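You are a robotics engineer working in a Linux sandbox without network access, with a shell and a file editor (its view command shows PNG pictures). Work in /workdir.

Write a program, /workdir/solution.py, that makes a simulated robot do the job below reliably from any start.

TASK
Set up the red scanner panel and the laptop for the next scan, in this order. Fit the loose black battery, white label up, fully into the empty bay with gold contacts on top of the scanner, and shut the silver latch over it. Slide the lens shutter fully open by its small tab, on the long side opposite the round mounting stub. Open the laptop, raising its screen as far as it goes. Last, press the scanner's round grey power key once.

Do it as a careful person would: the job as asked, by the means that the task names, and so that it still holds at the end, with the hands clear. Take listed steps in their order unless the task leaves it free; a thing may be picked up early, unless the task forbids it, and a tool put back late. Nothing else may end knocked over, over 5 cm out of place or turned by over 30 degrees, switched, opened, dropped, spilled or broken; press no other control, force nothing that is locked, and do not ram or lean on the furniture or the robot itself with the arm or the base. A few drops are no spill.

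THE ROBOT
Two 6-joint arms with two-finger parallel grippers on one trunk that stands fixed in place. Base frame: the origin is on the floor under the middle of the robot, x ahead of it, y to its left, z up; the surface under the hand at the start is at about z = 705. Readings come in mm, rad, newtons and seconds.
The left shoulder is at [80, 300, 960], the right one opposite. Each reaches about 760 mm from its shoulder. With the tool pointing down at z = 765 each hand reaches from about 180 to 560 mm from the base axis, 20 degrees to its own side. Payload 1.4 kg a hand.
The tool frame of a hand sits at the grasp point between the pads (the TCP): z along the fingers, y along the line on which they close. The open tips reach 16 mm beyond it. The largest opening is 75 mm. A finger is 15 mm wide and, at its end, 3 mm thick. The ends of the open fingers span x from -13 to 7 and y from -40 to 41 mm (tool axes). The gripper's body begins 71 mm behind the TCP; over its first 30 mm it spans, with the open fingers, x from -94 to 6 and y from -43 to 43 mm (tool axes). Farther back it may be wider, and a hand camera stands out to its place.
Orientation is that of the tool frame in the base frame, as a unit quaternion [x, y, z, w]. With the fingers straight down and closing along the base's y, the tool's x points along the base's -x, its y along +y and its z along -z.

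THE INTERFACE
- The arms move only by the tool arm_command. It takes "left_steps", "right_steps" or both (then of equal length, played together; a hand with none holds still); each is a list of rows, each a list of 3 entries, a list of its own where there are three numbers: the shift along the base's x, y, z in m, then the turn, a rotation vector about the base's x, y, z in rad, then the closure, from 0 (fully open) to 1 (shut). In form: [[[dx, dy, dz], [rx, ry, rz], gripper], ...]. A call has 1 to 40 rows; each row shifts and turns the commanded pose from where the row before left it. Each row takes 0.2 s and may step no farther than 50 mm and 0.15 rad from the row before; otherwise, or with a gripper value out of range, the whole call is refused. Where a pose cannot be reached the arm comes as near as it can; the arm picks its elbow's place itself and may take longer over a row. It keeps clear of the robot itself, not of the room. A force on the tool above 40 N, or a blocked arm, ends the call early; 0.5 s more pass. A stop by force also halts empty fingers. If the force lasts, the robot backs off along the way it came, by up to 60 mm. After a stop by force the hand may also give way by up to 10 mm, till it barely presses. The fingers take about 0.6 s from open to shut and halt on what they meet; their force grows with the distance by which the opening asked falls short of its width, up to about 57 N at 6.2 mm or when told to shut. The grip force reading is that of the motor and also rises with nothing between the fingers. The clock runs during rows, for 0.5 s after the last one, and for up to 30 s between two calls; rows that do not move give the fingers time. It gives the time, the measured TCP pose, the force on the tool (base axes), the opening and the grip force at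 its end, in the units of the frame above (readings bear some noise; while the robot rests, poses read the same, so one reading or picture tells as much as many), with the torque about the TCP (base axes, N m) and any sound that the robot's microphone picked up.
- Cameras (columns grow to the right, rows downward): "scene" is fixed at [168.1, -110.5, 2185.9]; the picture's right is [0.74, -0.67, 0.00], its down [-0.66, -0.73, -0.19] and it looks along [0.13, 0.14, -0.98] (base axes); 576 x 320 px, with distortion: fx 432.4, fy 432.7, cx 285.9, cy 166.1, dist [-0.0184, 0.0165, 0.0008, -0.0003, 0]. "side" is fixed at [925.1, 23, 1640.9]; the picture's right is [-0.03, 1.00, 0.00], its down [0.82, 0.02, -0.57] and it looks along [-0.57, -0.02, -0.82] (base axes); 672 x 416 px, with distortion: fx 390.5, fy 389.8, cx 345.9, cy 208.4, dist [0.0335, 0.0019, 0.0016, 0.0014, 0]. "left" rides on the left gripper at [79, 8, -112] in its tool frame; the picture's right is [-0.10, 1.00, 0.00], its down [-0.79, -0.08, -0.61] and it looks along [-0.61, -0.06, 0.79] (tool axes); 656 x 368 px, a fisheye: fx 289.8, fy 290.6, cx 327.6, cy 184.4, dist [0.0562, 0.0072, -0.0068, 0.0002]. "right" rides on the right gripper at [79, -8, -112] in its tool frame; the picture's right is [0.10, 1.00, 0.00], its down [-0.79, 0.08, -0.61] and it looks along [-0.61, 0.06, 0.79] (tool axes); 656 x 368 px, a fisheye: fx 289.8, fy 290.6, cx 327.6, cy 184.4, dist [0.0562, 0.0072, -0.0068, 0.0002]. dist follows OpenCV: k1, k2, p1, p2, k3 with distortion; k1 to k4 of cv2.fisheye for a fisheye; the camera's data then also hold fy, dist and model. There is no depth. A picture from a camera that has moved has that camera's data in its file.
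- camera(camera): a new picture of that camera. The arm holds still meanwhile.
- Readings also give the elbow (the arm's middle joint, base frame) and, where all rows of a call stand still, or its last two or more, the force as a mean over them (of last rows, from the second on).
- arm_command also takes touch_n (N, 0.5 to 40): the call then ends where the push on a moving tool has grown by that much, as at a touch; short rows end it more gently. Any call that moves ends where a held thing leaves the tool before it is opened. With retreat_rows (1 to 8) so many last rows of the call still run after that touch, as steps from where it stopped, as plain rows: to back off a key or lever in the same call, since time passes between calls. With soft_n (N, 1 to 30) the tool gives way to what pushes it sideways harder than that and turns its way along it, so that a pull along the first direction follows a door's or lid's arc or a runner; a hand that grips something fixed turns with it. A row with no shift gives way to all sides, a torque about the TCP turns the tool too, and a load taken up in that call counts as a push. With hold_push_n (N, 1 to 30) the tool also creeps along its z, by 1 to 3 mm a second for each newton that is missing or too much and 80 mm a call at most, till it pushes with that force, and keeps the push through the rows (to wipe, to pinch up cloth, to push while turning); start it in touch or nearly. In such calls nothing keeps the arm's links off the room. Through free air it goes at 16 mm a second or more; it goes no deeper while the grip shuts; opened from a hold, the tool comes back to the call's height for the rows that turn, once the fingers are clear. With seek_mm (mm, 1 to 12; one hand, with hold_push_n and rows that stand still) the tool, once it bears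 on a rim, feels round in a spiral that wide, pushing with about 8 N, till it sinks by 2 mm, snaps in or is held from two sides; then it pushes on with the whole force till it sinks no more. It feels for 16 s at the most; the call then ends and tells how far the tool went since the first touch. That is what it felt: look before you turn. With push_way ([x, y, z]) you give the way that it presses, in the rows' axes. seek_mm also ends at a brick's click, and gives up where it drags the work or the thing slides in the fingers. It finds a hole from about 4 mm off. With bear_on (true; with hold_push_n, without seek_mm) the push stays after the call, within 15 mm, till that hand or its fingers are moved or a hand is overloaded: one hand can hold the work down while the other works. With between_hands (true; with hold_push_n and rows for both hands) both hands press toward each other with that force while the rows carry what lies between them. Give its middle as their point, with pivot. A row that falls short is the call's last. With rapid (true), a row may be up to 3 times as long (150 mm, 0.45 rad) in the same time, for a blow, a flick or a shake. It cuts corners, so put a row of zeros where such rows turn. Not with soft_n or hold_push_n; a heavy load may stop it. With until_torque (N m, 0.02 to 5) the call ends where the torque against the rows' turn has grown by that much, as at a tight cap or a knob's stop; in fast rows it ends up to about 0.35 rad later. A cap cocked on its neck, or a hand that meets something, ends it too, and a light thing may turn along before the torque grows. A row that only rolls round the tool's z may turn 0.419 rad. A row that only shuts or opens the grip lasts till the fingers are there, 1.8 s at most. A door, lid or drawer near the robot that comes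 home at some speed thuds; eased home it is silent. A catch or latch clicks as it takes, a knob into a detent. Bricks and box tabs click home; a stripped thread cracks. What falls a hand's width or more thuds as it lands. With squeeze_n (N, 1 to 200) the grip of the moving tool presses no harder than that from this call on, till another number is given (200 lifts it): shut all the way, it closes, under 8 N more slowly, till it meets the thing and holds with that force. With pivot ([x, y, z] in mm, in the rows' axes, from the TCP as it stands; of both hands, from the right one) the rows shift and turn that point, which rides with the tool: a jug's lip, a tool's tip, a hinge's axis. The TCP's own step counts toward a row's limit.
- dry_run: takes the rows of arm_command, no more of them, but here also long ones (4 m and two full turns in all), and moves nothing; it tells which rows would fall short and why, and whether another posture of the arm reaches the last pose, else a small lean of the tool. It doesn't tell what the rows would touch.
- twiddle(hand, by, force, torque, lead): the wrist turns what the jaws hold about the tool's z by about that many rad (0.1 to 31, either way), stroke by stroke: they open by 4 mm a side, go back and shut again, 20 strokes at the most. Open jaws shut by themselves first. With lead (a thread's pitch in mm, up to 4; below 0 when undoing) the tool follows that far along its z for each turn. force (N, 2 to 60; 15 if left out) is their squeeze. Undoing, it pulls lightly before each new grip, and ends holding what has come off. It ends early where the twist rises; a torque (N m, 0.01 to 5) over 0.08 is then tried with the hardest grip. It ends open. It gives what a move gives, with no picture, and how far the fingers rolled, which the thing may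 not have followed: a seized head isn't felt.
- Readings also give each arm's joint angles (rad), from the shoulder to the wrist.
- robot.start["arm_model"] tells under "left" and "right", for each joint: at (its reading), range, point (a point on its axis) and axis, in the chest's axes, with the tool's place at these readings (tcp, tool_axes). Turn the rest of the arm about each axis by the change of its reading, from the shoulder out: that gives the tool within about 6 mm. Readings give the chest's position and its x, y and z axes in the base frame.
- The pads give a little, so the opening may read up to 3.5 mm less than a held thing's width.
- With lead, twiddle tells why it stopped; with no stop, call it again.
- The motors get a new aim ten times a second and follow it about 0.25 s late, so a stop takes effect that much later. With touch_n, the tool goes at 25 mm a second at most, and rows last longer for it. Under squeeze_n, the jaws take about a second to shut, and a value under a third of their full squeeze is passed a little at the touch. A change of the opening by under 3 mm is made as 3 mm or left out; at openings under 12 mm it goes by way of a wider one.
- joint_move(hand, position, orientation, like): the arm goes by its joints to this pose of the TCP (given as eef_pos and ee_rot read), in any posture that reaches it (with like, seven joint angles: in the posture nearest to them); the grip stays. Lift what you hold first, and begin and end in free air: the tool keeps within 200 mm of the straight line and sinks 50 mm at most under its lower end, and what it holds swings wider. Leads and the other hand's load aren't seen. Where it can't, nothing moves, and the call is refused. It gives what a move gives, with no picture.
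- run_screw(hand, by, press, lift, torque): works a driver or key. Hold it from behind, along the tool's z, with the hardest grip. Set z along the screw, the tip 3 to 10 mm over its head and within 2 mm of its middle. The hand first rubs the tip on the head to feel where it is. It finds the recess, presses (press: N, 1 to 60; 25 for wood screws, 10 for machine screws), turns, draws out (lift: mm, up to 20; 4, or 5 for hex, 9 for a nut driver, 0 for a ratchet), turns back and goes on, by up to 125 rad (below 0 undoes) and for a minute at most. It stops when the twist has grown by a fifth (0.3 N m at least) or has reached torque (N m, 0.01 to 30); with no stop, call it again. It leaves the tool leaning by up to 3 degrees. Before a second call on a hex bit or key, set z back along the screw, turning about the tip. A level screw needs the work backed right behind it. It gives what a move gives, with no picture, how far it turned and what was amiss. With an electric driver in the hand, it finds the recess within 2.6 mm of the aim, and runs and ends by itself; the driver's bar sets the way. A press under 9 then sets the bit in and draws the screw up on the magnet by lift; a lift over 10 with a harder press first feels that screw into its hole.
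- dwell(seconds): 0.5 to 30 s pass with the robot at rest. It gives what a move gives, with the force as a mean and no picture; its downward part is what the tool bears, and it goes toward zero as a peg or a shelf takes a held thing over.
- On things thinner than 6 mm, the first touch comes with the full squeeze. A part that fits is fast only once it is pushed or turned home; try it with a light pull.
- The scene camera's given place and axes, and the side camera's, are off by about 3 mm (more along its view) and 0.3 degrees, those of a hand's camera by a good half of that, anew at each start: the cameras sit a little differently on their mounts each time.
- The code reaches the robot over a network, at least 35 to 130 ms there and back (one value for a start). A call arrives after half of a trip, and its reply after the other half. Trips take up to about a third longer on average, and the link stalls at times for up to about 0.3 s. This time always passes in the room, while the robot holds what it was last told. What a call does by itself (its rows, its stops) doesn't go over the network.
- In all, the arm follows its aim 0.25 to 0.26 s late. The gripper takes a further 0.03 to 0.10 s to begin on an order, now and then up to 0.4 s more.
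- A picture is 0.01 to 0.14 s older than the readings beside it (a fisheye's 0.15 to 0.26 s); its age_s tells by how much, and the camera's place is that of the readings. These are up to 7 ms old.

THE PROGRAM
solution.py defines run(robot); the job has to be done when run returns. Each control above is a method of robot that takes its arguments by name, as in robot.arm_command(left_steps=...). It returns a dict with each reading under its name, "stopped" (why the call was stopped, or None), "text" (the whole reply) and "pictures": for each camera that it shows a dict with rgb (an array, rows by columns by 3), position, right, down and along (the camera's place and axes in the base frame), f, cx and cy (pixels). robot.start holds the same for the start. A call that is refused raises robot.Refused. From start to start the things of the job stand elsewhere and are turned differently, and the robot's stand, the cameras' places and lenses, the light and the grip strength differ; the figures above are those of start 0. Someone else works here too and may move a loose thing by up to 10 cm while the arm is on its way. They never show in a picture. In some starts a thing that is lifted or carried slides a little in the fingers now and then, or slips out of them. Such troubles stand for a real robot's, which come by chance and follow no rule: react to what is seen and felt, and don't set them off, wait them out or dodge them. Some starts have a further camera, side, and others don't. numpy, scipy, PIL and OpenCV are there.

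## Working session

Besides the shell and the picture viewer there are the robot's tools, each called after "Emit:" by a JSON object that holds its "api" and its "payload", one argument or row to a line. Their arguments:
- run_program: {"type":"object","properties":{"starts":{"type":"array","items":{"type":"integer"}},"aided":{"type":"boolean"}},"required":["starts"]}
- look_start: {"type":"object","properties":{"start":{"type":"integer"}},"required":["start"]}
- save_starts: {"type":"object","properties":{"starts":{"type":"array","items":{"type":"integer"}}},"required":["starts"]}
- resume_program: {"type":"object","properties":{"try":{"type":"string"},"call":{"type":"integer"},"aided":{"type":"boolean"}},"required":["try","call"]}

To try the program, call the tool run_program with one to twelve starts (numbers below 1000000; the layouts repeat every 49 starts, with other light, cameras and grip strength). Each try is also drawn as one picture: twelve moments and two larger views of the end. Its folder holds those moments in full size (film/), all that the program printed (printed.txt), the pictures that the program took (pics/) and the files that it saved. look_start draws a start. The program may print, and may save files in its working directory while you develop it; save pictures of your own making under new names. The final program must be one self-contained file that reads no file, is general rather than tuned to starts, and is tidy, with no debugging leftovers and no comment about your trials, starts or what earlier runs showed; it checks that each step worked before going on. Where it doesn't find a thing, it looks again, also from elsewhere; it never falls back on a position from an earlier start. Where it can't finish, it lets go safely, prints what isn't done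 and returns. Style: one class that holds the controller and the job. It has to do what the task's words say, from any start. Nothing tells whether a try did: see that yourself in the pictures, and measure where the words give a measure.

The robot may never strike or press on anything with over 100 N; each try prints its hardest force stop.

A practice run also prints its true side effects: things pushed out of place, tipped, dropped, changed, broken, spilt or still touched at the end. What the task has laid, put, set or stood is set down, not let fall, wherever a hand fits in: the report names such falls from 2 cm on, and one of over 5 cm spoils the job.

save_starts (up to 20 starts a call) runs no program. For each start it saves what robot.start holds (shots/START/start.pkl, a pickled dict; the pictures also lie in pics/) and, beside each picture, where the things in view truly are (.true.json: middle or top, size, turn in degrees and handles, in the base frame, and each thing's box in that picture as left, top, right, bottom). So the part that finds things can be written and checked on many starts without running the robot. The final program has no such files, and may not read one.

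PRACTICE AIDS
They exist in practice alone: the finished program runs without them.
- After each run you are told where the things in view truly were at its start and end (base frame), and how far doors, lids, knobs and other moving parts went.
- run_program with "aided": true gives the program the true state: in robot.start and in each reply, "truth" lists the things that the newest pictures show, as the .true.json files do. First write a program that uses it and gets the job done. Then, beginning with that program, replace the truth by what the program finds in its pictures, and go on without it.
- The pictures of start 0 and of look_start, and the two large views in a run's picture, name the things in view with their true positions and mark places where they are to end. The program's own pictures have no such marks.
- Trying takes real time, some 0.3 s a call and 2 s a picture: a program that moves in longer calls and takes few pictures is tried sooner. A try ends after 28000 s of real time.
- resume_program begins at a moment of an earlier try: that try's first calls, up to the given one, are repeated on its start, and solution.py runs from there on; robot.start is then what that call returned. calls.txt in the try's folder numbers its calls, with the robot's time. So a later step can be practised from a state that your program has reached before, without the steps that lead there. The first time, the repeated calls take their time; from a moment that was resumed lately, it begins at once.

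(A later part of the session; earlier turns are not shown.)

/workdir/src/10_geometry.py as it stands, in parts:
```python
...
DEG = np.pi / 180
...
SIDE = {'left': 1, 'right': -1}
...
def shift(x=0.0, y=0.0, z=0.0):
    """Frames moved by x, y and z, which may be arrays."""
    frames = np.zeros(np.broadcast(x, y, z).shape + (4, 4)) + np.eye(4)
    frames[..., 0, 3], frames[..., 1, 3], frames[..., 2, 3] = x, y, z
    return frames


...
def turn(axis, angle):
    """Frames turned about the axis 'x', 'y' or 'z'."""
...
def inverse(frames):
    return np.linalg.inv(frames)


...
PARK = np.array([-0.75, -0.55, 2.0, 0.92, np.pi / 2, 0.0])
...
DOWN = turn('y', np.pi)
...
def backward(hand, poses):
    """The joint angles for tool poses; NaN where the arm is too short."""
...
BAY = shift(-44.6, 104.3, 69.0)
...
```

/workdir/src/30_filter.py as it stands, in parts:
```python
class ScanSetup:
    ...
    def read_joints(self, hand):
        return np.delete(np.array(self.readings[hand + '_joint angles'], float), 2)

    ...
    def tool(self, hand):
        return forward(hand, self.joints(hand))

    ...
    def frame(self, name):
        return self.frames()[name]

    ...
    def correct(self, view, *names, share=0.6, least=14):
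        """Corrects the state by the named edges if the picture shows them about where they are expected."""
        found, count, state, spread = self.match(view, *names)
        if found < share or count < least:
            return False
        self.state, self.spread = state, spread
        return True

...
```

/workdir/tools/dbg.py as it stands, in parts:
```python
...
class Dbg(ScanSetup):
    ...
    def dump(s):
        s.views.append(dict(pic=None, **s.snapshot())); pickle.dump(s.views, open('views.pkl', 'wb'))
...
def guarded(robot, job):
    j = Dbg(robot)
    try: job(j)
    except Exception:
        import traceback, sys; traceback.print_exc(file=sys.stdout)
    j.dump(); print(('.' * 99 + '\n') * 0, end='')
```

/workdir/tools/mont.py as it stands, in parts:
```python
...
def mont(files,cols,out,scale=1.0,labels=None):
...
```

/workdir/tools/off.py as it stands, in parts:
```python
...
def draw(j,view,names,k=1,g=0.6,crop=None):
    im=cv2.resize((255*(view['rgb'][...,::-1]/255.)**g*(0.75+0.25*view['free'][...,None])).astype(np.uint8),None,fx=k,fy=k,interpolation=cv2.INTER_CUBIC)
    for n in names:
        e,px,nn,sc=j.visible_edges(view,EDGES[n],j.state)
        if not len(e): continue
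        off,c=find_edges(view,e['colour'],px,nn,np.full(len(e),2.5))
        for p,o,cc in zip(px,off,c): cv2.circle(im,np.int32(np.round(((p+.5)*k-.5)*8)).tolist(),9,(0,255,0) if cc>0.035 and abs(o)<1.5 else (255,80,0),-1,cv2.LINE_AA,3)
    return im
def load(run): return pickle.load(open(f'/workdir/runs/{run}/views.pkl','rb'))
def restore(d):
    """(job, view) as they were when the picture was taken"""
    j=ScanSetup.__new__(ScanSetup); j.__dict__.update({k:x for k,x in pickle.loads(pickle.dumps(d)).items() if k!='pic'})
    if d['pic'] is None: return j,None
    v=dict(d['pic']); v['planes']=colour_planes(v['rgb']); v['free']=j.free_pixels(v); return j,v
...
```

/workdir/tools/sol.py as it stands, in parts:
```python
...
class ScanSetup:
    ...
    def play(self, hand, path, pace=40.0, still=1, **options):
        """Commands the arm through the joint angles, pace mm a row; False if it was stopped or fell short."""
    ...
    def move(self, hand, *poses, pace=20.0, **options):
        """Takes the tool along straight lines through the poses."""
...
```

```bash
cd /workdir; cat src/50_find.py src/60_battery.py src/70_controls.py
```

```text
    # ------------------------------------------------------------------ finding things

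    def detect(self, view, name, centre=(450, 0), radius=750, floor=TABLE):
        """Searches a picture for a thing that stands on the floor height within radius of centre."""
        marks, step, yaws, spread, enough = {
            'scanner': (SCANNER_MARKS, 10, range(0, 360, 6), [8, 8, 1, 0, 0, 0.06], 1.45),
            'laptop': (laptop_marks(self.value('lid')), 12, range(0, 360, 6), [12, 12, 1, 0, 0, 0.06], 1.42),
            'battery': (BATTERY_MARKS, 3.5, range(0, 180, 10), [3, 3, 0.5, 0.005, 0.005, 0.1], 1.72)}[name]
        before, results = (self.state.copy(), self.spread.copy(), dict(self.anchor), self.holder), []
        for score, pose in self.search(view, marks, centre, radius, step, np.array(yaws) * DEG, floor):
            self.place(name, pose, spread)
            self.forget_camera_link(view, name)
            share, count, state, new_spread = self.match(view, name)
            if count >= 16 and score + share > enough:
                results.append((score + share, (state, new_spread, dict(self.anchor), self.holder)))
            self.state, self.spread = before[0].copy(), before[1].copy()
        self.state, self.spread, self.anchor, self.holder = max(results, key=lambda r: r[0])[1] if results else before
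        return bool(results)

    def forget_camera_link(self, view, name):
        """A thing that a camera has just found shares that camera's error: move the two together."""
        slot = SLOT[name]
        values, axes = np.linalg.eigh(self.spread)
        root = axes * np.sqrt(np.maximum(values, 0))
        camera, thing = self.camera_frame(view), self.frame(name)
        ray = thing[:3, 3] - camera[:3, 3]
        moved = inverse(thing) @ self.camera_frame(view, self.state + 1e-3 * root.T) @ inverse(camera) @ thing / 1e-3
        ray = thing[:3, :3].T @ ray
        root[slot][:2] += (moved[:, :2, 3] - moved[:, 2:3, 3] * ray[:2] / ray[2]).T
        root[slot][5] += moved[:, 1, 0]
        self.spread = root @ root.T

    def inspect(self, point, towards=UP, distances=(100, 150), hands=SIDE, shun=None):
        """A picture of the point by a hand camera, taken from about the direction towards."""
        turns, _ = leaning((0, 20, 40, 60, 80), 30)
        poses = np.concatenate([at(point) @ turns @ shift(z=-distance) for distance in distances])
        eyes = carry(poses, HAND_BALLS[-1, :3])
        cost = 25 * np.arccos(np.clip(unit(eyes - point) @ unit(np.asarray(towards)), -1, 1))
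        cost += norm(eyes - point) / 30 + np.where(self.in_sight(eyes, point, self.frames()), 0, np.inf)
        if shun is not None:
            cost += 20 * np.exp(-norm(eyes - shun) / 60)
        best = (-np.inf, None, None)
        for hand in hands:
            way = np.nan_to_num(norm((backward(hand, poses) - self.joints(hand)) * JOINT_LEVER))
            score = self.rate(hand, poses[:, None], self.width(hand), margin=25) - cost - way / 80
            score += 6 * self.is_out(hand)
            if score.max() > best[0]:
                best = score.max(), hand, poses[score.argmax()]
        if best[1] is None:
            raise RuntimeError('no hand can get a view')
        self.travel(*best[1:])
        return self.look(best[1])

    def survey(self):
        """Takes the hands out of the way and finds the scanner, the laptop and the battery."""
        for hand in SIDE:
            self.move(hand, shift(z=110) @ self.tool(hand), pace=40, still=0)
            self.play(hand, [PARK])
        views = [self.look(camera) for camera in self.fixed_cameras]
        for name in ('scanner', 'laptop', 'battery'):
            for view in views:
                if name in self.anchor:
                    self.correct(view, name)
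                else:
                    self.detect(view, name)

    def calibrate(self, hand):
        """Learns an arm's errors from a picture of the scanner before that arm first goes near anything."""
        eye = None
        for _ in range(3):
            if hand in self.calibrated:
                return
            view = self.inspect(carry(self.frame('scanner'), [20, 0, 75]), distances=(130, 170), hands=[hand], shun=eye)
            eye = self.camera_frame(view)[:3, 3]
            if self.see_scanner(view, least=45):
                self.calibrated.add(hand)
        if hand not in self.calibrated:
            raise RuntimeError('the scanner is not where it was seen')

    def see_scanner(self, view, least=25):
        """Corrects the scanner's place by a picture; searches for it if it has been moved."""
        return (self.correct(view, 'scanner', least=least)
                or self.detect(view, 'scanner', self.frame('scanner')[:2, 3], 160))

    # ------------------------------------------------------------------------ battery

    def see_battery(self, view, radius=140):
        """Finds the battery, label up, near its last known place, and reads which way round it lies."""
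        last = self.frame('battery')
        floors = (TABLE + RED_TOP, TABLE) if last[2, 3] > TABLE + 40 else (TABLE,)
        if not any(self.detect(view, 'battery', last[:2, 3], radius, floor) for floor in floors):
            return False
        pose, to_camera = self.frame('battery'), inverse(self.camera_frame(view))
        lines = [project(view, carry(to_camera @ pose, np.column_stack(grid(xs, np.linspace(-28, 28, 57), [30]))))
                 for xs in (np.linspace(-9, -2, 8), np.linspace(2, 9, 8))]
        upper, lower = (sample(view['planes'][LIGHT], pixels).mean() for pixels in lines)
        if upper > lower:
            self.anchor['battery'] = self.anchor['battery'] @ turn('z', np.pi)
            signs = np.ones(len(self.state))
            signs[SLOT['battery']] = -1, -1, 1, -1, -1, 1
            self.state, self.spread = self.state * signs, self.spread * np.outer(signs, signs)
        self.battery_known = True
        return True

    def find_battery(self):
        view = self.inspect(carry(self.frame('battery'), [0, 0, 32]), distances=(90, 130))
        self.correct(view, 'scanner')
        if not self.see_battery(view):
            raise RuntimeError('the battery is not to be seen')

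    def plan_carry(self):
        """The hand, the grasp and the goal of the next carry: the bay, or a stop for a better grasp."""
        here, scanner = self.frame('battery'), self.frame('scanner')
        places = np.array([here, scanner @ BAY])
        scores = self.grasp_scores(places)
        direct = scores.min(0) - GRASP_COST
        if direct.max() < 6:
            x, y, yaw = grid((45, 75), (-90, -30, 105), np.arange(0, 360, 45) * DEG)
            stops = np.concatenate([scanner @ shift(x, y, RED_TOP) @ turn('z', yaw),
                                    here @ turn('z', np.arange(45, 360, 45) * DEG)])
            stops = stops[self.has_room(stops)]
            places, scores = np.concatenate([places, stops]), np.concatenate([scores, self.grasp_scores(stops)])
        carries = np.minimum(scores[:, None], scores) - GRASP_COST
        ease = carries.max((2, 3))
        worth = ease[:, 1].copy()
        for _ in range(2):
            worth = np.maximum(worth, np.minimum(ease + 8, worth).max(1) - 7)
        choices = np.minimum(ease[0] + 8, worth) - 7
        choices[:2] = -np.inf, ease[0, 1]
        goal = int(choices.argmax())
        if not np.isfinite(choices[goal]):
            return None
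        hand, grasp = np.unravel_index(carries[0, goal].argmax(), carries.shape[2:])
        return list(SIDE)[hand], GRASPS[grasp], None if goal == 1 else places[goal]

    def grasp_scores(self, places):
        """The scores of all grasps of the battery, by place, hand and grasp."""
        lifts = shift(z=np.array([0, 50.0]))
        return np.array([[self.rate(hand, lifts @ (pose @ GRASPS)[:, None], 52, ('battery', 'rim', 'strip', 'scanner')
                                    if pose[2, 3] > TABLE + 40 else ('battery',), {'battery': pose}, 1.0)
                          for hand in SIDE] for pose in places])

    def has_room(self, places):
        """Whether the battery would stand clear of all else at each of the places."""
        points = carry(places, np.column_stack(grid((-19, 19), np.linspace(-42, 42, 7), [28])))
        frames, clear = self.frames(), np.ones(len(places), bool)
        for part, name, low, high in PARTS:
            if name in frames and name != 'battery':
                local = carry(inverse(frames[name]), points)
                clear &= norm(np.maximum(np.maximum(low - local, local - high), 0)).min(-1) > 14
        return clear

    def pick(self, hand, grasp):
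        """Takes the battery with the grasp; False if it is no longer where the plan took it to be."""
        self.calibrate(hand)
        planned = self.frame('battery')
        self.travel(hand, shift(z=60) @ planned @ grasp, 58)
        for height in (24, 0):
            view = self.look(hand)
            self.correct(view, 'scanner')
            if not self.see_battery(view):
                self.battery_known = False
            change = inverse(planned) @ self.frame('battery')
            if not self.battery_known or norm(change[:2, 3]) > 15 or abs(heading(change)) > 10 * DEG:
                self.move(hand, shift(z=height + 15) @ self.tool(hand))
                return False
            pose = shift(z=height) @ self.frame('battery') @ grasp
            self.move(hand, pose)
            self.settle(hand, pose, 1.5, 3)
        self.grip(hand, 0)
        if not 33 < self.width(hand) < 42:
            self.battery_known = False
            raise RuntimeError('the fingers missed the battery')
        held = inverse(self.tool(hand) @ inverse(grasp)) @ self.frame('battery')
        self.place('battery', self.tool(hand) @ inverse(grasp) @ shift(0, *held[1:3, 3]), [1, 2, 2, 0.03, 0.01, 0.01], hand)
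        self.move(hand, shift(z=35) @ pose)
        self.see_held(hand)
        return True

    def see_held(self, hand):
        """Measures how the battery sits in the fingers, where it may have slid, and where the scanner is."""
        view = self.look(hand)
        self.doubt('battery', [0.1, 0.4, 0.4, 0.008, 0.002, 0.002])
        if not self.correct(view, 'battery', share=0.8):
            self.doubt('battery', [0.3, 5, 5, 0.15, 0.01, 0.01])
            self.correct(view, 'battery', share=0.7)
        self.correct(view, 'scanner')

    def holding_at(self, hand, pose):
        """The tool pose that puts the held battery at the pose."""
        return pose @ inverse(self.frame('battery')) @ self.tool(hand)

    def let_go(self, hand):
        """Opens the fingers round the battery, which stands on something, and draws them out."""
        self.holder, pose = 'room', self.frame('battery')
        self.place('battery', pose, [2, 2, 2, 0.04, 0.04, 0.04])
        self.lead[hand] = np.zeros(6)
        self.play(hand, [self.read_joints(hand)], 10)
        self.grip(hand, 54)
        self.move(hand, shift(z=45) @ self.tool(hand))

    def set_down(self, hand, pose):
        """Sets the held battery down at the pose."""
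        offset = inverse(self.frame('scanner')) @ pose
        self.travel(hand, self.holding_at(hand, shift(z=35) @ pose))
        self.see_held(hand)
        pose = self.frame('scanner') @ offset if pose[2, 3] > TABLE + 40 else pose
        self.settle(hand, self.holding_at(hand, shift(z=35) @ pose), 2, 1)
        self.move(hand, self.holding_at(hand, shift(z=-12) @ pose), pace=8)
        self.let_go(hand)

    def insert(self, hand):
        """Lowers the battery's notched end into the bay, slides it to the ledge, and presses the other end down."""
        def tool(x, y, z, tilt=0.0):
            nose = shift(x, y - 32, z) @ turn('x', tilt * DEG) @ shift(y=32)
            return self.holding_at(hand, self.frame('scanner') @ BAY @ nose)

        self.travel(hand, tool(0, 14, 55))
        self.see_held(hand)
        for height in (24, 12):
            self.move(hand, tool(0, 6, height, 6), pace=12)
            self.settle(hand, tool(0, 6, height, 6), 1.5, 2)
            self.see_held(hand)
        self.move(hand, tool(0, 6, -8, 6), pace=5)
        self.note('landed')
        self.move(hand, *[tool(x, 6, -8, 6) for x in (6, -6, 9, -9, 0)], pace=6)
        self.note('nose')
        self.move(hand, tool(0, -10, -8, 5), tool(0, -10, -10, -1), pace=4)
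        self.note('slid')
        self.move(hand, *[tool(x, -8, -12, -1) for x in (7, -7, 10, -10)], tool(0, 0, -12), pace=6)
        self.note('tail')
        self.move(hand, tool(0, 0, -40), pace=6, still=2)
        self.note('pressed')
        self.move(hand, tool(0, 0, -5), pace=12)
        self.let_go(hand)

    def battery_seated(self):
        """Whether a picture from the side shows the battery level and fully down in the bay."""
        scanner = self.frame('scanner')
        side = -1 if carry(inverse(scanner), [250, 0, 0])[0] < -45 else 1
        view = self.inspect(carry(scanner @ BAY, [0, 0, 33]), scanner[:3, :3] @ [side, 0, 1], (70, 110))
        self.correct(view, 'scanner', 'battery')
        seat = inverse(self.frame('scanner') @ BAY) @ self.frame('battery')
        self.note('seat', False)
        return norm(seat[:3, 3]) < 3 and seat[2, 2] > np.cos(2.5 * DEG)

    def fit_battery(self):
        for _ in range(8):
            if not self.battery_known:
                self.find_battery()
            hand, grasp, goal = self.plan_carry()
            if self.pick(hand, grasp):
                if goal is None:
                    self.insert(hand)
                    return self.battery_seated()
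                self.set_down(hand, goal)
        return False

    # --------------------------------------------------------- latch, shutter and key

    def plan_push(self, frame, points, ways, touch, run_up, hands=SIDE):
        """The hand and its poses, in the frame's axes, that push with shut fingertips along the points.

        The first pose hovers over the start, the second stands run_up short of the first point.
        """
        turns, lean = leaning((0, 8, 16, 30, 45, 60))
        turns = turn('z', -heading(frame)) @ turns
        balls = finger_balls(0)
        balls = balls[balls[:, 2] > 1]
        points, ways = np.array(points, float), np.array(ways, float)
        ahead = (carry(turns, balls[:, :3] - TIP[:3, 3]) @ ways.T + balls[:, 3:]).max(1)
        lowest = (carry(turns, balls[:, :3] - TIP[:3, 3])[..., 2] - balls[:, 3]).min(1)
        tips = points - ahead[..., None] * ways - lowest[:, None, None] * UP
        start = tips[:, :1] - run_up * ways[0]
        paths = at(np.concatenate([start + 45 * UP, start, tips], 1)) @ turns[:, None] @ inverse(TIP)
        hand, index = self.best_path(frame @ paths, 12 * lean + 0.25 * ahead.max(1), 0, hands, touch=touch)
        return (hand, paths[index]) if hand else (None, None)

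    def follow(self, hand, poses, pace=6.0, limit=0.12):
        """Takes the tool through the poses against a load, commanding further ahead as it falls behind."""
        for pose in [*poses, poses[-1], poses[-1]]:
            if self.miss(hand, pose) > 2:
                self.move(hand, pose, pace=pace)
                lag = self.wanted_joints(hand, pose) - self.read_joints(hand)
                self.lead[hand] = np.clip(self.lead[hand] + 0.8 * lag, -limit, limit)
                self.note('follow', False, hand, pose)

    def push_on_scanner(self, hand, path, end):
        """Comes down beside a part of the scanner, pushes it along the path, and draws back."""
        self.calibrate(hand)
        self.travel(hand, self.frame('scanner') @ path[0], 0)
        for height in (20, 0):
            self.see_scanner(self.look(hand))
            pose = self.frame('scanner') @ shift(z=height) @ path[1]
            self.move(hand, pose, pace=12)
            self.settle(hand, pose, 2, 2)
        self.follow(hand, self.frame('scanner') @ path[2:])
        self.lead[hand] = np.zeros(6)
        last = self.frame('scanner') @ at(-6 * np.asarray(end)) @ path[-1]
        self.move(hand, last, shift(z=45) @ last, pace=12)

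    def shut_latch(self):
        angles = np.linspace(self.value('latch'), np.pi / 2 + 3 * DEG, 5)
        bars = LATCH_PIVOT @ turn('z', angles)
        ways = bars[:, :3, 1]
        hand, path = self.plan_push(self.frame('scanner'), carry(bars, [42, -3, 106]), ways, ('bar', 'fin', 'battery'), 14)
        self.push_on_scanner(hand, path, ways[-1])
        self.assume('latch', np.pi / 2, 0.05)
        self.look(hand)

    def open_shutter(self):
        slides = np.linspace(self.value('shutter'), SHUTTER_TRAVEL + 2, 3)
        hand, path = self.plan_push(self.frame('scanner'), [[134, 7 + y, 36] for y in slides], [NORTH] * 3, ('tab',), 14)
        self.push_on_scanner(hand, path, NORTH)
        self.assume('shutter', SHUTTER_TRAVEL, 2)
        self.look(hand)

    def press_power_key(self):
        turns, lean = leaning((0, 8, 16, 30, 45, 60))
        tips = carry(self.frame('scanner'), POWER_KEY + np.outer((45, 6), UP))
        hand, index = self.best_path(at(tips) @ turns[:, None] @ inverse(TIP), 15 * lean, 0, touch=('strip', 'scanner'))

        def over_key(height):
            return at(carry(self.frame('scanner'), POWER_KEY + height * UP)) @ turns[index] @ inverse(TIP)

        self.calibrate(hand)
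        self.travel(hand, over_key(45), 0)
        for height in (22, 12):
            self.see_scanner(self.look(hand))
            self.move(hand, over_key(height), pace=10)
            self.settle(hand, over_key(height), 1.5, 2)
        for z in (0, -5, -10, -15, -20, -25):
            self.move(hand, over_key(z), pace=5); self.note('key', False, hand, over_key(0))
        self.move(hand, over_key(45), pace=10)
        self.look(hand)
```

```bash
cd /workdir; cat tools/dbg.py tools/off.py tools/build.sh exp/e7.py tools/mont.py tools/truth.py; cat runs/011_start15/printed.txt | grep -v '^$' | cut -c1-220; ls runs/011_start15 runs/011_start15/pics
```

```text
import pickle, time
class Dbg(ScanSetup):
    def __init__(s, robot):
        s.views = []; s.T = {}; s.t0 = time.time()
        if 'scene' not in robot.start['pictures']: robot.start['pictures']['scene'] = None
        super().__init__(robot)
    def look(s, camera):
        v = super().look(camera)
        s.views.append(dict(pic={k: x for k, x in v.items() if k not in ('planes', 'free')}, **s.snapshot()))
        return v
    def snapshot(s):
        d = {k: x for k, x in s.__dict__.items() if k not in ('robot', 'views', 'T', 't0')}
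        d['readings'] = {k: x for k, x in s.readings.items() if k not in ('pictures', 'truth', 'arm_model')}
        return pickle.loads(pickle.dumps(d))
    def correct(s, view, *names, **kw):
        m = s.match(view, *names); ok = super().correct(view, *names, **kw)
        print('  see', len(s.views) - 1, view['name'], names, '%.2f' % m[0], m[1], ok)
        return ok
    def play(s, hand, *a, **kw):
        ok = super().play(hand, *a, **kw)
        extra = [l for l in s.readings['text'].split('\n') if l.split(':')[0] not in s.readings and l.strip()]
        if extra or not ok: print('  !!', hand, s.readings['t'], s.readings['stopped'], ' | '.join(extra)[:300])
        return ok
    def show(s, hand, pose=None, tag=''):
        r = s.readings; o = '%s %s t%.0f' % (tag, hand[0], r['t'])
        if pose is not None: o += ' err %s %s' % (np.round((s.tool(hand) - pose)[:3, 3], 1), np.round(rotation_between(pose, s.tool(hand)) / DEG, 1))
        print(o, 'F', r[hand + '_ft_force'], 'w', r[hand + '_width'], r[hand + '_finger_force'])
    def rel(s, a, b):
        D = inverse(a) @ b
        return np.round(np.r_[D[:3, 3], Rotation.from_matrix(D[:3, :3]).as_rotvec() / DEG], 1)
    def dump(s):
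        s.views.append(dict(pic=None, **s.snapshot())); pickle.dump(s.views, open('views.pkl', 'wb'))
    def note(s, tag, see=True, hand=None, pose=None):
        if hand: return s.show(hand, pose, tag)
        if see: s.see_held(s.holder); s.show(s.holder)
        print(tag, 'in bay', s.rel(s.frame('scanner') @ BAY, s.frame('battery')))
    def plan_carry(s):
        t = time.process_time(); r = super().plan_carry()
        print('carry', r and (r[0], s.rel(DOWN, r[1]), None if r[2] is None else s.rel(s.frame('scanner'), r[2])), '%.1fs' % (time.process_time() - t)); return r
def guarded(robot, job):
    j = Dbg(robot)
    try: job(j)
    except Exception:
        import traceback, sys; traceback.print_exc(file=sys.stdout)
    j.dump(); print(('.' * 99 + '\n') * 0, end='')
import sys,pickle,time; sys.path.insert(0,'/workdir/tools')
from sol import *
import sol
from truth import truth
from mont import mont
class Fake:
    def __init__(s,start): s.start=start; s.pics=dict(start['pictures'])
    def camera(s,camera): return {'pictures':{camera:s.pics[camera]}}
def shot(s): return ScanSetup(Fake(pickle.load(open(f'/workdir/shots/{s}/start.pkl','rb'))))
def true_frames(T):
    if not isinstance(T,dict): T=truth(T)
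    P=lambda t:shift(*t['centre'][:2],TABLE)@turn('z',t['yaw']*DEG)
    return dict(scanner=P(T['red scanner panel']),battery=P(T['battery pack']),laptop=P(T['laptop'])@shift(30.3,137.65))
def diff(A,B): D=inverse(B)@A; return np.round([*D[:3,3],heading(D)/DEG],1)
def draw(j,view,names,k=1,g=0.6,crop=None):
    im=cv2.resize((255*(view['rgb'][...,::-1]/255.)**g*(0.75+0.25*view['free'][...,None])).astype(np.uint8),None,fx=k,fy=k,interpolation=cv2.INTER_CUBIC)
    for n in names:
        e,px,nn,sc=j.visible_edges(view,EDGES[n],j.state)
        if not len(e): continue
        off,c=find_edges(view,e['colour'],px,nn,np.full(len(e),2.5))
        for p,o,cc in zip(px,off,c): cv2.circle(im,np.int32(np.round(((p+.5)*k-.5)*8)).tolist(),9,(0,255,0) if cc>0.035 and abs(o)<1.5 else (255,80,0),-1,cv2.LINE_AA,3)
    return im
def load(run): return pickle.load(open(f'/workdir/runs/{run}/views.pkl','rb'))
def restore(d):
    """(job, view) as they were when the picture was taken"""
    j=ScanSetup.__new__(ScanSetup); j.__dict__.update({k:x for k,x in pickle.loads(pickle.dumps(d)).items() if k!='pic'})
    if d['pic'] is None: return j,None
    v=dict(d['pic']); v['planes']=colour_planes(v['rgb']); v['free']=j.free_pixels(v); return j,v
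def ortho(j,view,frame,o,ex,ey,ur,vr,k=5,g=0.45,step=10):
    us=np.arange(ur[0],ur[1],1/k); vs=np.arange(vr[1],vr[0],-1/k); U,W=np.meshgrid(us,vs)
    P=np.array(o,float)+U[...,None]*np.array(ex,float)+W[...,None]*np.array(ey,float)
    im=cv2.remap(view['rgb'],project(view,carry(inverse(j.camera_frame(view))@frame,P.reshape(-1,3))).reshape(U.shape+(2,)).astype(np.float32),None,cv2.INTER_CUBIC)
    im=im[...,::-1].astype(np.float32); im=(255*np.clip(im/max(np.percentile(im,97),1),0,1)**g).astype(np.uint8).copy()
    for u in range(int(np.ceil(ur[0]/step))*step,int(ur[1]),step):
        x=int((u-ur[0])*k); cv2.putText(im,str(u),(x-10,im.shape[0]-4),0,0.35,(255,0,0))
        for w in range(int(np.ceil(vr[0]/step))*step,int(vr[1]),step): cv2.circle(im,(x,int((vr[1]-w)*k)),1,(0,255,0),-1)
    for w in range(int(np.ceil(vr[0]/step))*step,int(vr[1]),step): cv2.putText(im,str(w),(0,int((vr[1]-w)*k)+3),0,0.35,(255,0,0))
    return im
#!/bin/bash
# build.sh [experiment]: concatenates src/*.py (and the debug class plus an experiment) into solution.py
cd /workdir; cat src/*.py > tools/sol.py
if [ -n "$1" ]; then cat src/*.py tools/dbg.py $1 > solution.py; else cp tools/sol.py solution.py; fi
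python3 -m py_compile solution.py
def run(robot): guarded(robot, job)
def job(j):
    j.survey(); print('seated', j.fit_battery()); j.shut_latch(); j.open_shutter(); j.press_power_key()
    v=j.inspect(carry(j.frame('scanner'),[-40,-20,75])); j.correct(v,'scanner')
    print('\n'*2500)
import sys,cv2,numpy as np
def mont(files,cols,out,scale=1.0,labels=None):
    ims=[cv2.imread(f) if isinstance(f,str) else f for f in files]
    h=max(i.shape[0] for i in ims);w=max(i.shape[1] for i in ims)
    rows=(len(ims)+cols-1)//cols
    M=np.zeros((rows*h,cols*w,3),np.uint8)
    for k,i in enumerate(ims):
        i=i.copy()
        if labels: cv2.putText(i,str(labels[k]),(4,16),cv2.FONT_HERSHEY_SIMPLEX,0.5,(0,255,255),1)
        M[k//cols*h:k//cols*h+i.shape[0],k%cols*w:k%cols*w+i.shape[1]]=i
    if scale!=1: M=cv2.resize(M,None,fx=scale,fy=scale,interpolation=cv2.INTER_AREA if scale<1 else cv2.INTER_CUBIC)
    cv2.imwrite(out,M)
if __name__=='__main__':
    mont(sys.argv[4:],int(sys.argv[2]),sys.argv[1],float(sys.argv[3]),[f.split('/')[-3]+'/'+f.split('/')[-1] if f.count('/')>=2 else f for f in sys.argv[4:]])
import json,pickle,numpy as np,glob
def truth(s):
    T={}
    for f in glob.glob(f'/workdir/shots/{s}/pics/000_*.true.json'):
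        for t in json.load(open(f))['things']: T[t['name']]=t
    return T
def Rz(a): c,s=np.cos(a),np.sin(a); return np.array([[c,-s,0],[s,c,0],[0,0,1]])
  see 1 side ('scanner',) 0.76 108 True
  see 1 side ('laptop',) 0.62 33 True
  see 1 side ('battery',) 1.00 36 True
  see 2 left ('scanner',) 0.00 0 False
carry ('left', array([ -0. ,   0. , -28.6,   7.9,   7.9, -89.8]), None) 0.0s
  see 3 left ('scanner',) 1.00 54 True
  see 4 left ('scanner',) 1.00 58 True
  see 5 left ('scanner',) 0.94 46 True
  see 6 left ('battery',) 1.00 32 True
  see 6 left ('scanner',) 0.98 48 True
  see 7 left ('battery',) 1.00 36 True
  see 7 left ('scanner',) 0.89 32 True
  see 8 left ('battery',) 1.00 35 True
  see 8 left ('scanner',) 0.86 30 True
  see 9 left ('battery',) 1.00 34 True
  see 9 left ('scanner',) 0.94 32 True
  see 10 left ('battery',) 1.00 35 True
  see 10 left ('scanner',) 0.90 28 True
 l t41 F [-2.1, 1.7, 7.8] w 37.8 59.7
landed in bay [ 7.3 -3.7  9.6  3.7 -1.4 -0. ]
  see 11 left ('battery',) 1.00 35 True
  see 11 left ('scanner',) 0.88 29 True
 l t44 F [-2.5, 3.1, 6.2] w 37.8 60.2
nose in bay [ 7.9 -4.1  8.5  2.7 -1.9 -0.2]
  see 12 left ('battery',) 1.00 35 True
  see 12 left ('scanner',) 1.00 32 True
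 l t47 F [0.2, 4.5, 14.8] w 37.8 59.9
slid in bay [ 8.3 -5.2  7.2 -0.1 -1.4  0.4]
  see 13 left ('battery',) 1.00 35 True
  see 13 left ('scanner',) 1.00 32 True
 l t50 F [-3.9, 4.7, 12.1] w 37.8 60.3
tail in bay [ 8.6 -5.3  7.3 -1.5 -2.2  0.2]
  see 14 left ('battery',) 0.83 29 True
  see 14 left ('scanner',) 0.51 22 False
 l t52 F [-6.2, 12.2, 29.7] w 37.8 59.6
pressed in bay [ 6.7 -6.5  0.7 -3.6 -0.8  0.1]
  see 15 left ('scanner', 'battery') 0.83 104 True
seat in bay [11.1 -4.6  7.5 -1.7 -3.7 -1.4]
seated False
  see 16 left ('scanner',) 0.98 95 True
  see 17 left ('scanner',) 0.98 94 True
follow l t73 err [-2.8  0.8 -9.4] [1.2 0.9 0.3] F [2.9, -4.0, -1.1] w 0.0 41.4
follow l t74 err [-4.5 -8.6 -3.9] [-1.2  0.6 -0.2] F [2.6, -6.7, -2.4] w 0.0 40.9
follow l t76 err [ -0.2 -17.2   0.3] [-3.6 -0.7  0. ] F [1.7, -7.9, -2.1] w 0.0 41.5
follow l t78 err [  7.  -31.5   1.2] [-6.7 -2.   0.2] F [1.1, -12.8, -4.1] w 0.0 41.6
follow l t80 err [ 17.8 -31.2   5.9] [-7.6 -3.6 -0.2] F [1.7, -14.3, -2.4] w 0.0 41.1
follow l t82 err [ 18.  -30.2   5.4] [-7.4 -3.7 -0. ] F [2.7, -15.4, 1.5] w 0.0 41.5
follow l t83 err [ 17.3 -30.    5. ] [-7.5 -3.7 -0.1] F [0.0, -13.5, 1.8] w 0.0 40.8
  see 19 right ('scanner',) 1.00 100 True
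  see 20 right ('scanner',) 0.66 31 True
  see 21 right ('scanner',) 0.64 29 True
follow r t105 err [-0.1 -3.1 -1.6] [-0.1  0.1 -0.1] F [-4.8, -3.2, 1.2] w 0.0 46.0
follow r t106 err [-1.5 -5.1 -0.7] [-0.7  0.6 -0.3] F [-4.6, -3.7, 1.8] w 0.0 45.9
follow r t108 err [-0.6 -3.1 -0.5] [-0.8  0.1 -0.1] F [-5.1, -5.0, 0.7] w 0.0 45.8
follow r t109 err [-0.3 -3.1 -0. ] [-0.7  0.1  0.1] F [-2.6, -3.5, 1.8] w 0.0 45.8
follow r t110 err [-0.5 -2.6 -0.1] [-0.7  0.3 -0.1] F [-0.4, -2.4, 1.3] w 0.0 46.0
  see 23 right ('scanner',) 0.90 65 True
  see 24 right ('scanner',) 0.79 44 True
key r t123 err [3.5 3.1 2.6] [ 0.6 -0.8 -0.1] F [-0.1, -1.3, 1.6] w 0.0 46.4
key r t124 err [4.  3.5 0.1] [ 0.6 -0.8 -0.1] F [0.3, -1.9, 6.8] w 0.0 45.6
key r t125 err [ 4.1  3.6 -0.3] [ 0.6 -0.8 -0.1] F [-1.5, -3.5, 12.5] w 0.0 45.6
key r t126 err [ 4.   2.9 -0.8] [ 0.4 -0.6 -0.2] F [-2.0, -3.6, 19.9] w 0.0 45.7
key r t128 err [ 4.1  3.1 -1.2] [ 0.5 -0.4 -0.2] F [0.1, -3.8, 25.3] w 0.0 46.2
key r t129 err [ 3.   2.2 -2.7] [ 0.2  0.4 -0.1] F [0.4, -4.8, 30.6] w 0.0 45.9
  see 26 right ('scanner',) 0.99 94 True
runs/011_start15:
calls.txt
film
film.png
pics
printed.txt
solution.py
views.pkl

runs/011_start15/pics:
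000_left.json
000_left.png
000_right.json
000_right.png
000_scene.json
000_scene.png
000_side.json
000_side.png
006_scene.json
006_scene.png
007_side.json
007_side.png
010_left.json
010_left.png
012_left.json
012_left.png
015_left.json
015_left.png
020_left.json
020_left.png
027_left.json
027_left.png
030_left.json
030_left.png
034_left.json
034_left.png
038_left.json
038_left.png
040_left.json
040_left.png
042_left.json
042_left.png
045_left.json
045_left.png
047_left.json
047_left.png
050_left.json
050_left.png
057_left.json
057_left.png
060_left.json
060_left.png
064_left.json
064_left.png
078_left.json
078_left.png
082_right.json
082_right.png
085_right.json
085_right.png
089_right.json
089_right.png
100_right.json
100_right.png
103_right.json
103_right.png
106_right.json
106_right.png
119_right.json
119_right.png
121_right.json
121_right.png
```

```bash
cd /workdir/tools; cat > /tmp/a.py <<'E'
from off import *
V=load('011_start15')
ims=[];L=[]
for i in range(6,17):
    j,v=restore(V[i])
    def rel(a,b):
        D=inverse(a)@b
        return np.round(np.r_[D[:3,3],Rotation.from_matrix(D[:3,:3]).as_rotvec()/DEG],1)
    a=rel(j.frame('scanner')@BAY,j.frame('battery'))
    j.correct(v,'battery');j.correct(v,'scanner')
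    print(i,a,rel(j.frame('scanner')@BAY,j.frame('battery')),'lead',np.round(j.lead['left']/DEG,1), 'aim-read',np.round((j.aim['left']-j.read_joints('left'))/DEG,1))
    ims.append(draw(j,v,['scanner','battery']));L.append(i)
mont(ims[1:10],3,'/tmp/m.png',1.0,L[1:10])
E
python3 /tmp/a.py 2>&1 || PYTHONPATH=. python3 /tmp/a.py; cat ../runs/011_start15/calls.txt | head -60 | cut -c1-150
```

```text
Traceback (most recent call last):
  File "/tmp/a.py", line 1, in <module>
    from off import *
ModuleNotFoundError: No module named 'off'
1 1.2 s arm_command
2 3.8 s arm_command
3 5.0 s arm_command
4 7.8 s arm_command
5 7.9 s camera
6 8.1 s camera
7 13.2 s arm_command
8 13.3 s camera
9 16.0 s arm_command
10 16.1 s camera
11 18.8 s arm_command
12 18.9 s camera
13 20.3 s arm_command
14 21.3 s arm_command
15 22.4 s arm_command
16 23.4 s arm_command
17 23.5 s camera
18 24.9 s arm_command
19 25.9 s arm_command
20 26.9 s arm_command
21 28.5 s arm_command
22 29.8 s arm_command
23 29.8 s camera
24 33.3 s arm_command
25 33.4 s camera
26 34.9 s arm_command
27 35.9 s arm_command
28 36.9 s arm_command
29 37.0 s camera
30 38.1 s arm_command
31 39.2 s arm_command
32 39.3 s camera
33 41.0 s arm_command
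34 41.1 s camera
35 44.1 s arm_command
36 44.1 s camera
37 46.7 s arm_command
38 46.8 s camera
39 50.2 s arm_command
40 50.3 s camera
41 52.4 s arm_command
42 52.5 s camera
43 54.1 s arm_command
44 55.4 s arm_command
45 57.0 s arm_command
46 58.4 s arm_command
47 62.2 s arm_command
48 62.3 s camera
49 65.2 s arm_command
50 65.3 s camera
51 66.8 s arm_command
52 67.8 s arm_command
53 68.8 s arm_command
54 68.9 s camera
55 70.2 s arm_command
56 71.2 s arm_command
57 72.7 s arm_command
58 74.2 s arm_command
59 76.1 s arm_command
60 78.1 s arm_commandTraceback (most recent call last):
  File "/tmp/a.py", line 1, in <module>
    from off import *
  File "/workdir/tools/off.py", line 2, in <module>
    from sol import *
  File "/workdir/tools/sol.py", line 8, in <module>
    import cv2
ModuleNotFoundError: No module named 'cv2'
```

View /tmp/m.png

```text
The path /tmp/m.png does not exist. Please provide a valid path.
```

```bash
cd /workdir/tools; echo $PYTHONPATH; cat > /workdir/tools/py <<'E'
#!/bin/bash
# runs stdin as a python script with tools/ importable
cd /workdir/tools; exec python3 - "$@"
E
chmod +x py; ./py < /tmp/a.py
```

```text
6 [-41.9 150.8 -41.3  -0.3   0.7 -69.1] [-43.1 150.3 -43.1   0.2   0.7 -69. ] lead [ 0.3  0.5  0.   0.  -0.1  0. ] aim-read [ 0.2 -1.  -0.3  1.3 -0.2  0. ]
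7 [-2.5 19.6 46.   1.6  0.9 -0.4] [-5.8 21.2 43.9  2.3  1.6 -0.8] lead [0. 0. 0. 0. 0. 0.] aim-read [ 0.1 -1.3  0.   0.2 -1.1  0.4]
8 [-1.3  6.1 25.4  6.2  0.3  0.2] [-1.5  8.5 24.6  6.8  0.5  0.4] lead [ 0.2 -0.2 -0.8 -0.3 -0.6  0.1] aim-read [ 0.2 -0.2 -0.8 -0.3 -0.6  0.1]
9 [-0.1  5.7 15.1  6.1  0.1  0.1] [-0.1  6.1 14.9  6.3  0.1  0.1] lead [ 0.1  0.  -0.1 -0.5 -1.2 -0.4] aim-read [ 0.1  0.  -0.1 -0.5 -1.2 -0.4]
10 [ 6.3 -4.2  9.6  3.3 -1.3 -0.2] [ 7.3 -3.7  9.6  3.6 -1.4 -0. ] lead [ 0.1  0.  -0.1 -0.5 -1.2 -0.4] aim-read [ 0.   1.8  0.6 -1.   0.9 -0.3]
11 [ 7.5 -4.6  9.   2.4 -2.  -0.4] [ 7.8 -4.1  8.6  2.6 -1.9 -0.2] lead [ 0.1  0.  -0.1 -0.5 -1.2 -0.4] aim-read [ 0.4  1.9 -0.2  0.6  1.7  0.3]
12 [ 7.9 -6.9  7.6 -0.7 -1.4  0.2] [ 8.3 -5.2  7.1 -0.2 -1.4  0.4] lead [ 0.1  0.  -0.1 -0.5 -1.2 -0.4] aim-read [ 0.6  2.9  1.3 -3.6 -1.9 -0. ]
13 [ 8.6 -5.6  7.4 -2.  -2.2  0.2] [ 8.6 -5.3  7.3 -1.6 -2.2  0.2] lead [ 0.1  0.  -0.1 -0.5 -1.2 -0.4] aim-read [ 0.3  3.1  0.3 -1.3  0.1 -0.6]
14 [ 6.7 -6.5  0.8 -4.  -0.8  0.2] [ 6.7 -6.4  0.7 -3.7 -0.8  0.1] lead [ 0.1  0.  -0.1 -0.5 -1.2 -0.4] aim-read [ 1.4  6.2  1.5 -6.7  2.5  0.4]
15 [ 8.6 -6.1  7.  -3.4 -1.3  0. ] [11.1 -4.6  7.4 -1.8 -3.7 -1.3] lead [0. 0. 0. 0. 0. 0.] aim-read [ 0.3 -0.4  0.2 -0.3  0.3 -0.1]
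16 [11.1 -4.6  7.5 -1.7 -3.7 -1.4] [ 9.4 -4.1  8.8 -1.1 -3.3 -0.7] lead [0. 0. 0. 0. 0. 0.] aim-read [ 0.3  1.2 -1.4  0.8 -0.1 -0.1]
```

View /tmp/m.png

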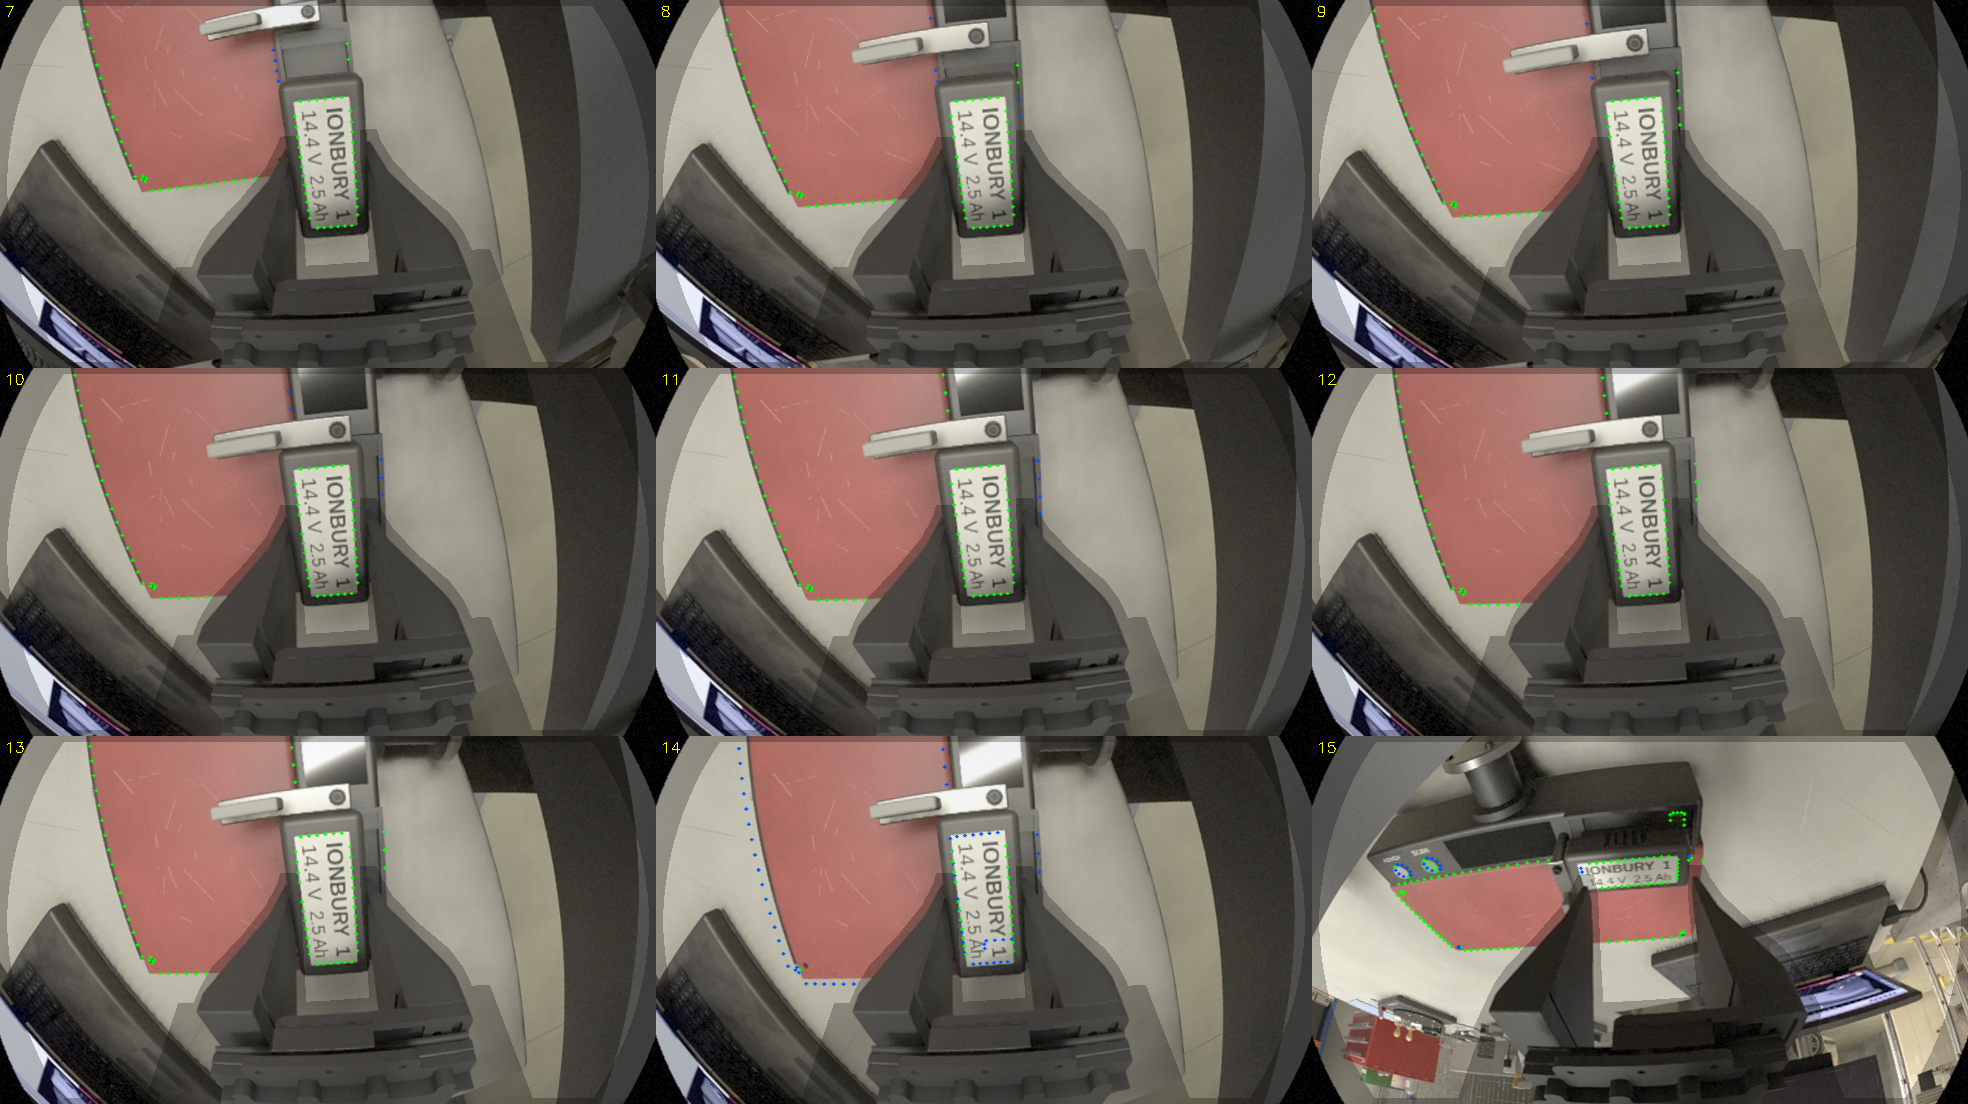

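```bash
cd /workdir; cat > exp/e8.py <<'E'
def run(robot): guarded(robot, job)
def job(j):
    log=[]; rng=np.random.default_rng(1)
    for hand in SIDE:
        s=SIDE[hand]
        j.move(hand, shift(z=110) @ j.tool(hand), pace=40)
        for pose in (shift(400,300*s,1000)@turn('z',0.3)@DOWN, shift(620,250*s,1020)@turn('y',-0.9)@DOWN@turn('z',1.0), shift(330,120*s,1000)@turn('x',0.3*s)@DOWN@turn('z',-1.2*s)):
            q0=backward(hand,pose); j.play(hand,[q0]); log.append((hand,'go',j.aim[hand].copy(),j.read_joints(hand),j.readings[hand+'_ft_force'],j.readings['t']))
            d=np.zeros(6); way=rng.choice([-1,1],6)
            for k in range(36):
                way=np.where(np.abs(d)>2.4*DEG,-np.sign(d),way)
                d=d+way*rng.uniform(0.2,0.9,6)*DEG
                j.play(hand,[q0+d],still=0); log.append((hand,'step',j.aim[hand].copy(),j.read_joints(hand),j.readings[hand+'_ft_force'],j.readings['t']))
            for k in range(2):
                j.readings=j.robot.dwell(seconds=2); log.append((hand,'dwell',j.aim[hand].copy(),j.read_joints(hand),j.readings[hand+'_ft_force'],j.readings['t']))
        j.play(hand,[PARK])
    pickle.dump(log,open('fr.pkl','wb'))
    print('\n'*2500)
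E
tools/build.sh exp/e8.py
```

```text
(no output)
```

Emit:
{"api": "run_program", "payload": {
  "starts": [15,0]
}}

```text
start 15: the program ran to its end; ended at 236 s after 238 calls; force stops 0; side effects: none; picture: runs/012_start15/film.png
truly, at the start (base frame, mm): red scanner panel middle [286.0, -70.0, 755.0], turned -21.0 degrees; battery latch middle [294.0, -16.0, 811.0], turned to 90.0 degrees (shut 0.0, open 90.0); lens shutter middle [399.0, -127.0, 742.0], slid to 0.0 (shut 0.0, open 34.0); laptop lid middle [737.0, 140.0, 815.0], turned to 30.0 degrees (shut 0.0, open 110.0); scanner power key middle [206.0, -170.0, 775.0], slid to -0.0 (shut 0.0, open 2.0); battery pack middle [300.0, 200.0, 720.0], turned -90.0 degrees; scanner scan key middle [220.0, -132.0, 775.0], slid to -0.0 (shut 0.0, open 2.0); laptop space key middle [698.0, 196.0, 738.0], slid to -0.0 (shut 0.0, open 2.0); laptop middle [714.0, 168.0, 725.0], turned -87.0 degrees; laptop cord middle [616.0, 431.0, 540.0]
truly, at the end (base frame, mm): red scanner panel middle [286.0, -70.0, 755.0], turned -21.0 degrees; battery latch middle [294.0, -16.0, 811.0], turned to 90.0 degrees (shut 0.0, open 90.0); lens shutter middle [399.0, -127.0, 742.0], slid to 0.0 (shut 0.0, open 34.0); laptop lid middle [737.0, 140.0, 815.0], turned to 30.0 degrees (shut 0.0, open 110.0); scanner power key middle [206.0, -170.0, 775.0], slid to -0.0 (shut 0.0, open 2.0); battery pack middle [300.0, 200.0, 720.0], turned -90.0 degrees; scanner scan key middle [220.0, -132.0, 775.0], slid to -0.0 (shut 0.0, open 2.0)
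truly, parts that move: battery latch turns from 0 (shut) to 90 (open) degrees: 90 at the start, 90 to 90 on the way, 90 at the end; lens shutter slides from 0 (shut) to 34 (open) mm: 0 at the start, 0 to 0 on the way, 0 at the end; laptop lid turns from 0 (shut) to 110 (open) degrees: 30 at the start, 30 to 30 on the way, 30 at the end; scanner power key slides from 0 (shut) to 2 (open) mm: -0 at the start, -0 to -0 on the way, -0 at the end; scanner scan key slides from 0 (shut) to 2 (open) mm: -0 at the start, -0 to -0 on the way, -0 at the end; laptop space key slides from 0 (shut) to 2 (open) mm: -0 at the start, -0 to -0 on the way, -0 at the end

start 0: the program ran to its end; ended at 245 s after 238 calls; force stops 0; side effects: none; picture: runs/012_start0/film.png
truly, at the start (base frame, mm): red scanner panel middle [337.0, -48.0, 755.0], turned -78.0 degrees; battery latch middle [386.0, -25.0, 811.0], turned to 90.0 degrees (shut 0.0, open 90.0); lens shutter middle [350.0, -174.0, 742.0], slid to 0.0 (shut 0.0, open 34.0); laptop lid middle [737.0, 140.0, 815.0], turned to 30.0 degrees (shut 0.0, open 110.0); scanner power key middle [209.0, -35.0, 775.0], slid to -0.0 (shut 0.0, open 2.0); battery pack middle [300.0, 200.0, 720.0], turned -90.0 degrees; scanner scan key middle [248.0, -27.0, 775.0], slid to -0.0 (shut 0.0, open 2.0); laptop space key middle [698.0, 196.0, 738.0], slid to -0.0 (shut 0.0, open 2.0); laptop middle [714.0, 168.0, 725.0], turned -87.0 degrees; laptop escape key middle [788.0, 316.0, 738.0], slid to -0.0 (shut 0.0, open 2.0); laptop cord middle [616.0, 431.0, 540.0]; laptop enter key middle [742.0, 60.0, 738.0], slid to -0.0 (shut 0.0, open 2.0)
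truly, at the end (base frame, mm): red scanner panel middle [337.0, -48.0, 755.0], turned -78.0 degrees; battery latch middle [386.0, -25.0, 811.0], turned to 90.0 degrees (shut 0.0, open 90.0); lens shutter middle [350.0, -174.0, 742.0], slid to 0.0 (shut 0.0, open 34.0); laptop lid middle [737.0, 140.0, 815.0], turned to 30.0 degrees (shut 0.0, open 110.0); scanner power key middle [209.0, -35.0, 775.0], slid to -0.0 (shut 0.0, open 2.0); battery pack middle [300.0, 200.0, 720.0], turned -90.0 degrees
truly, parts that move: battery latch turns from 0 (shut) to 90 (open) degrees: 90 at the start, 90 to 90 on the way, 90 at the end; lens shutter slides from 0 (shut) to 34 (open) mm: 0 at the start, 0 to 0 on the way, 0 at the end; laptop lid turns from 0 (shut) to 110 (open) degrees: 30 at the start, 30 to 30 on the way, 30 at the end; scanner power key slides from 0 (shut) to 2 (open) mm: -0 at the start, -0 to -0 on the way, -0 at the end; scanner scan key slides from 0 (shut) to 2 (open) mm: -0 at the start, -0 to -0 on the way, -0 at the end; laptop space key slides from 0 (shut) to 2 (open) mm: -0 at the start, -0 to -0 on the way, -0 at the end; laptop escape key slides from 0 (shut) to 2 (open) mm: -0 at the start, -0 to -0 on the way, -0 at the end; laptop enter key slides from 0 (shut) to 2 (open) mm: -0 at the start, -0 to -0 on the way, -0 at the end
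```

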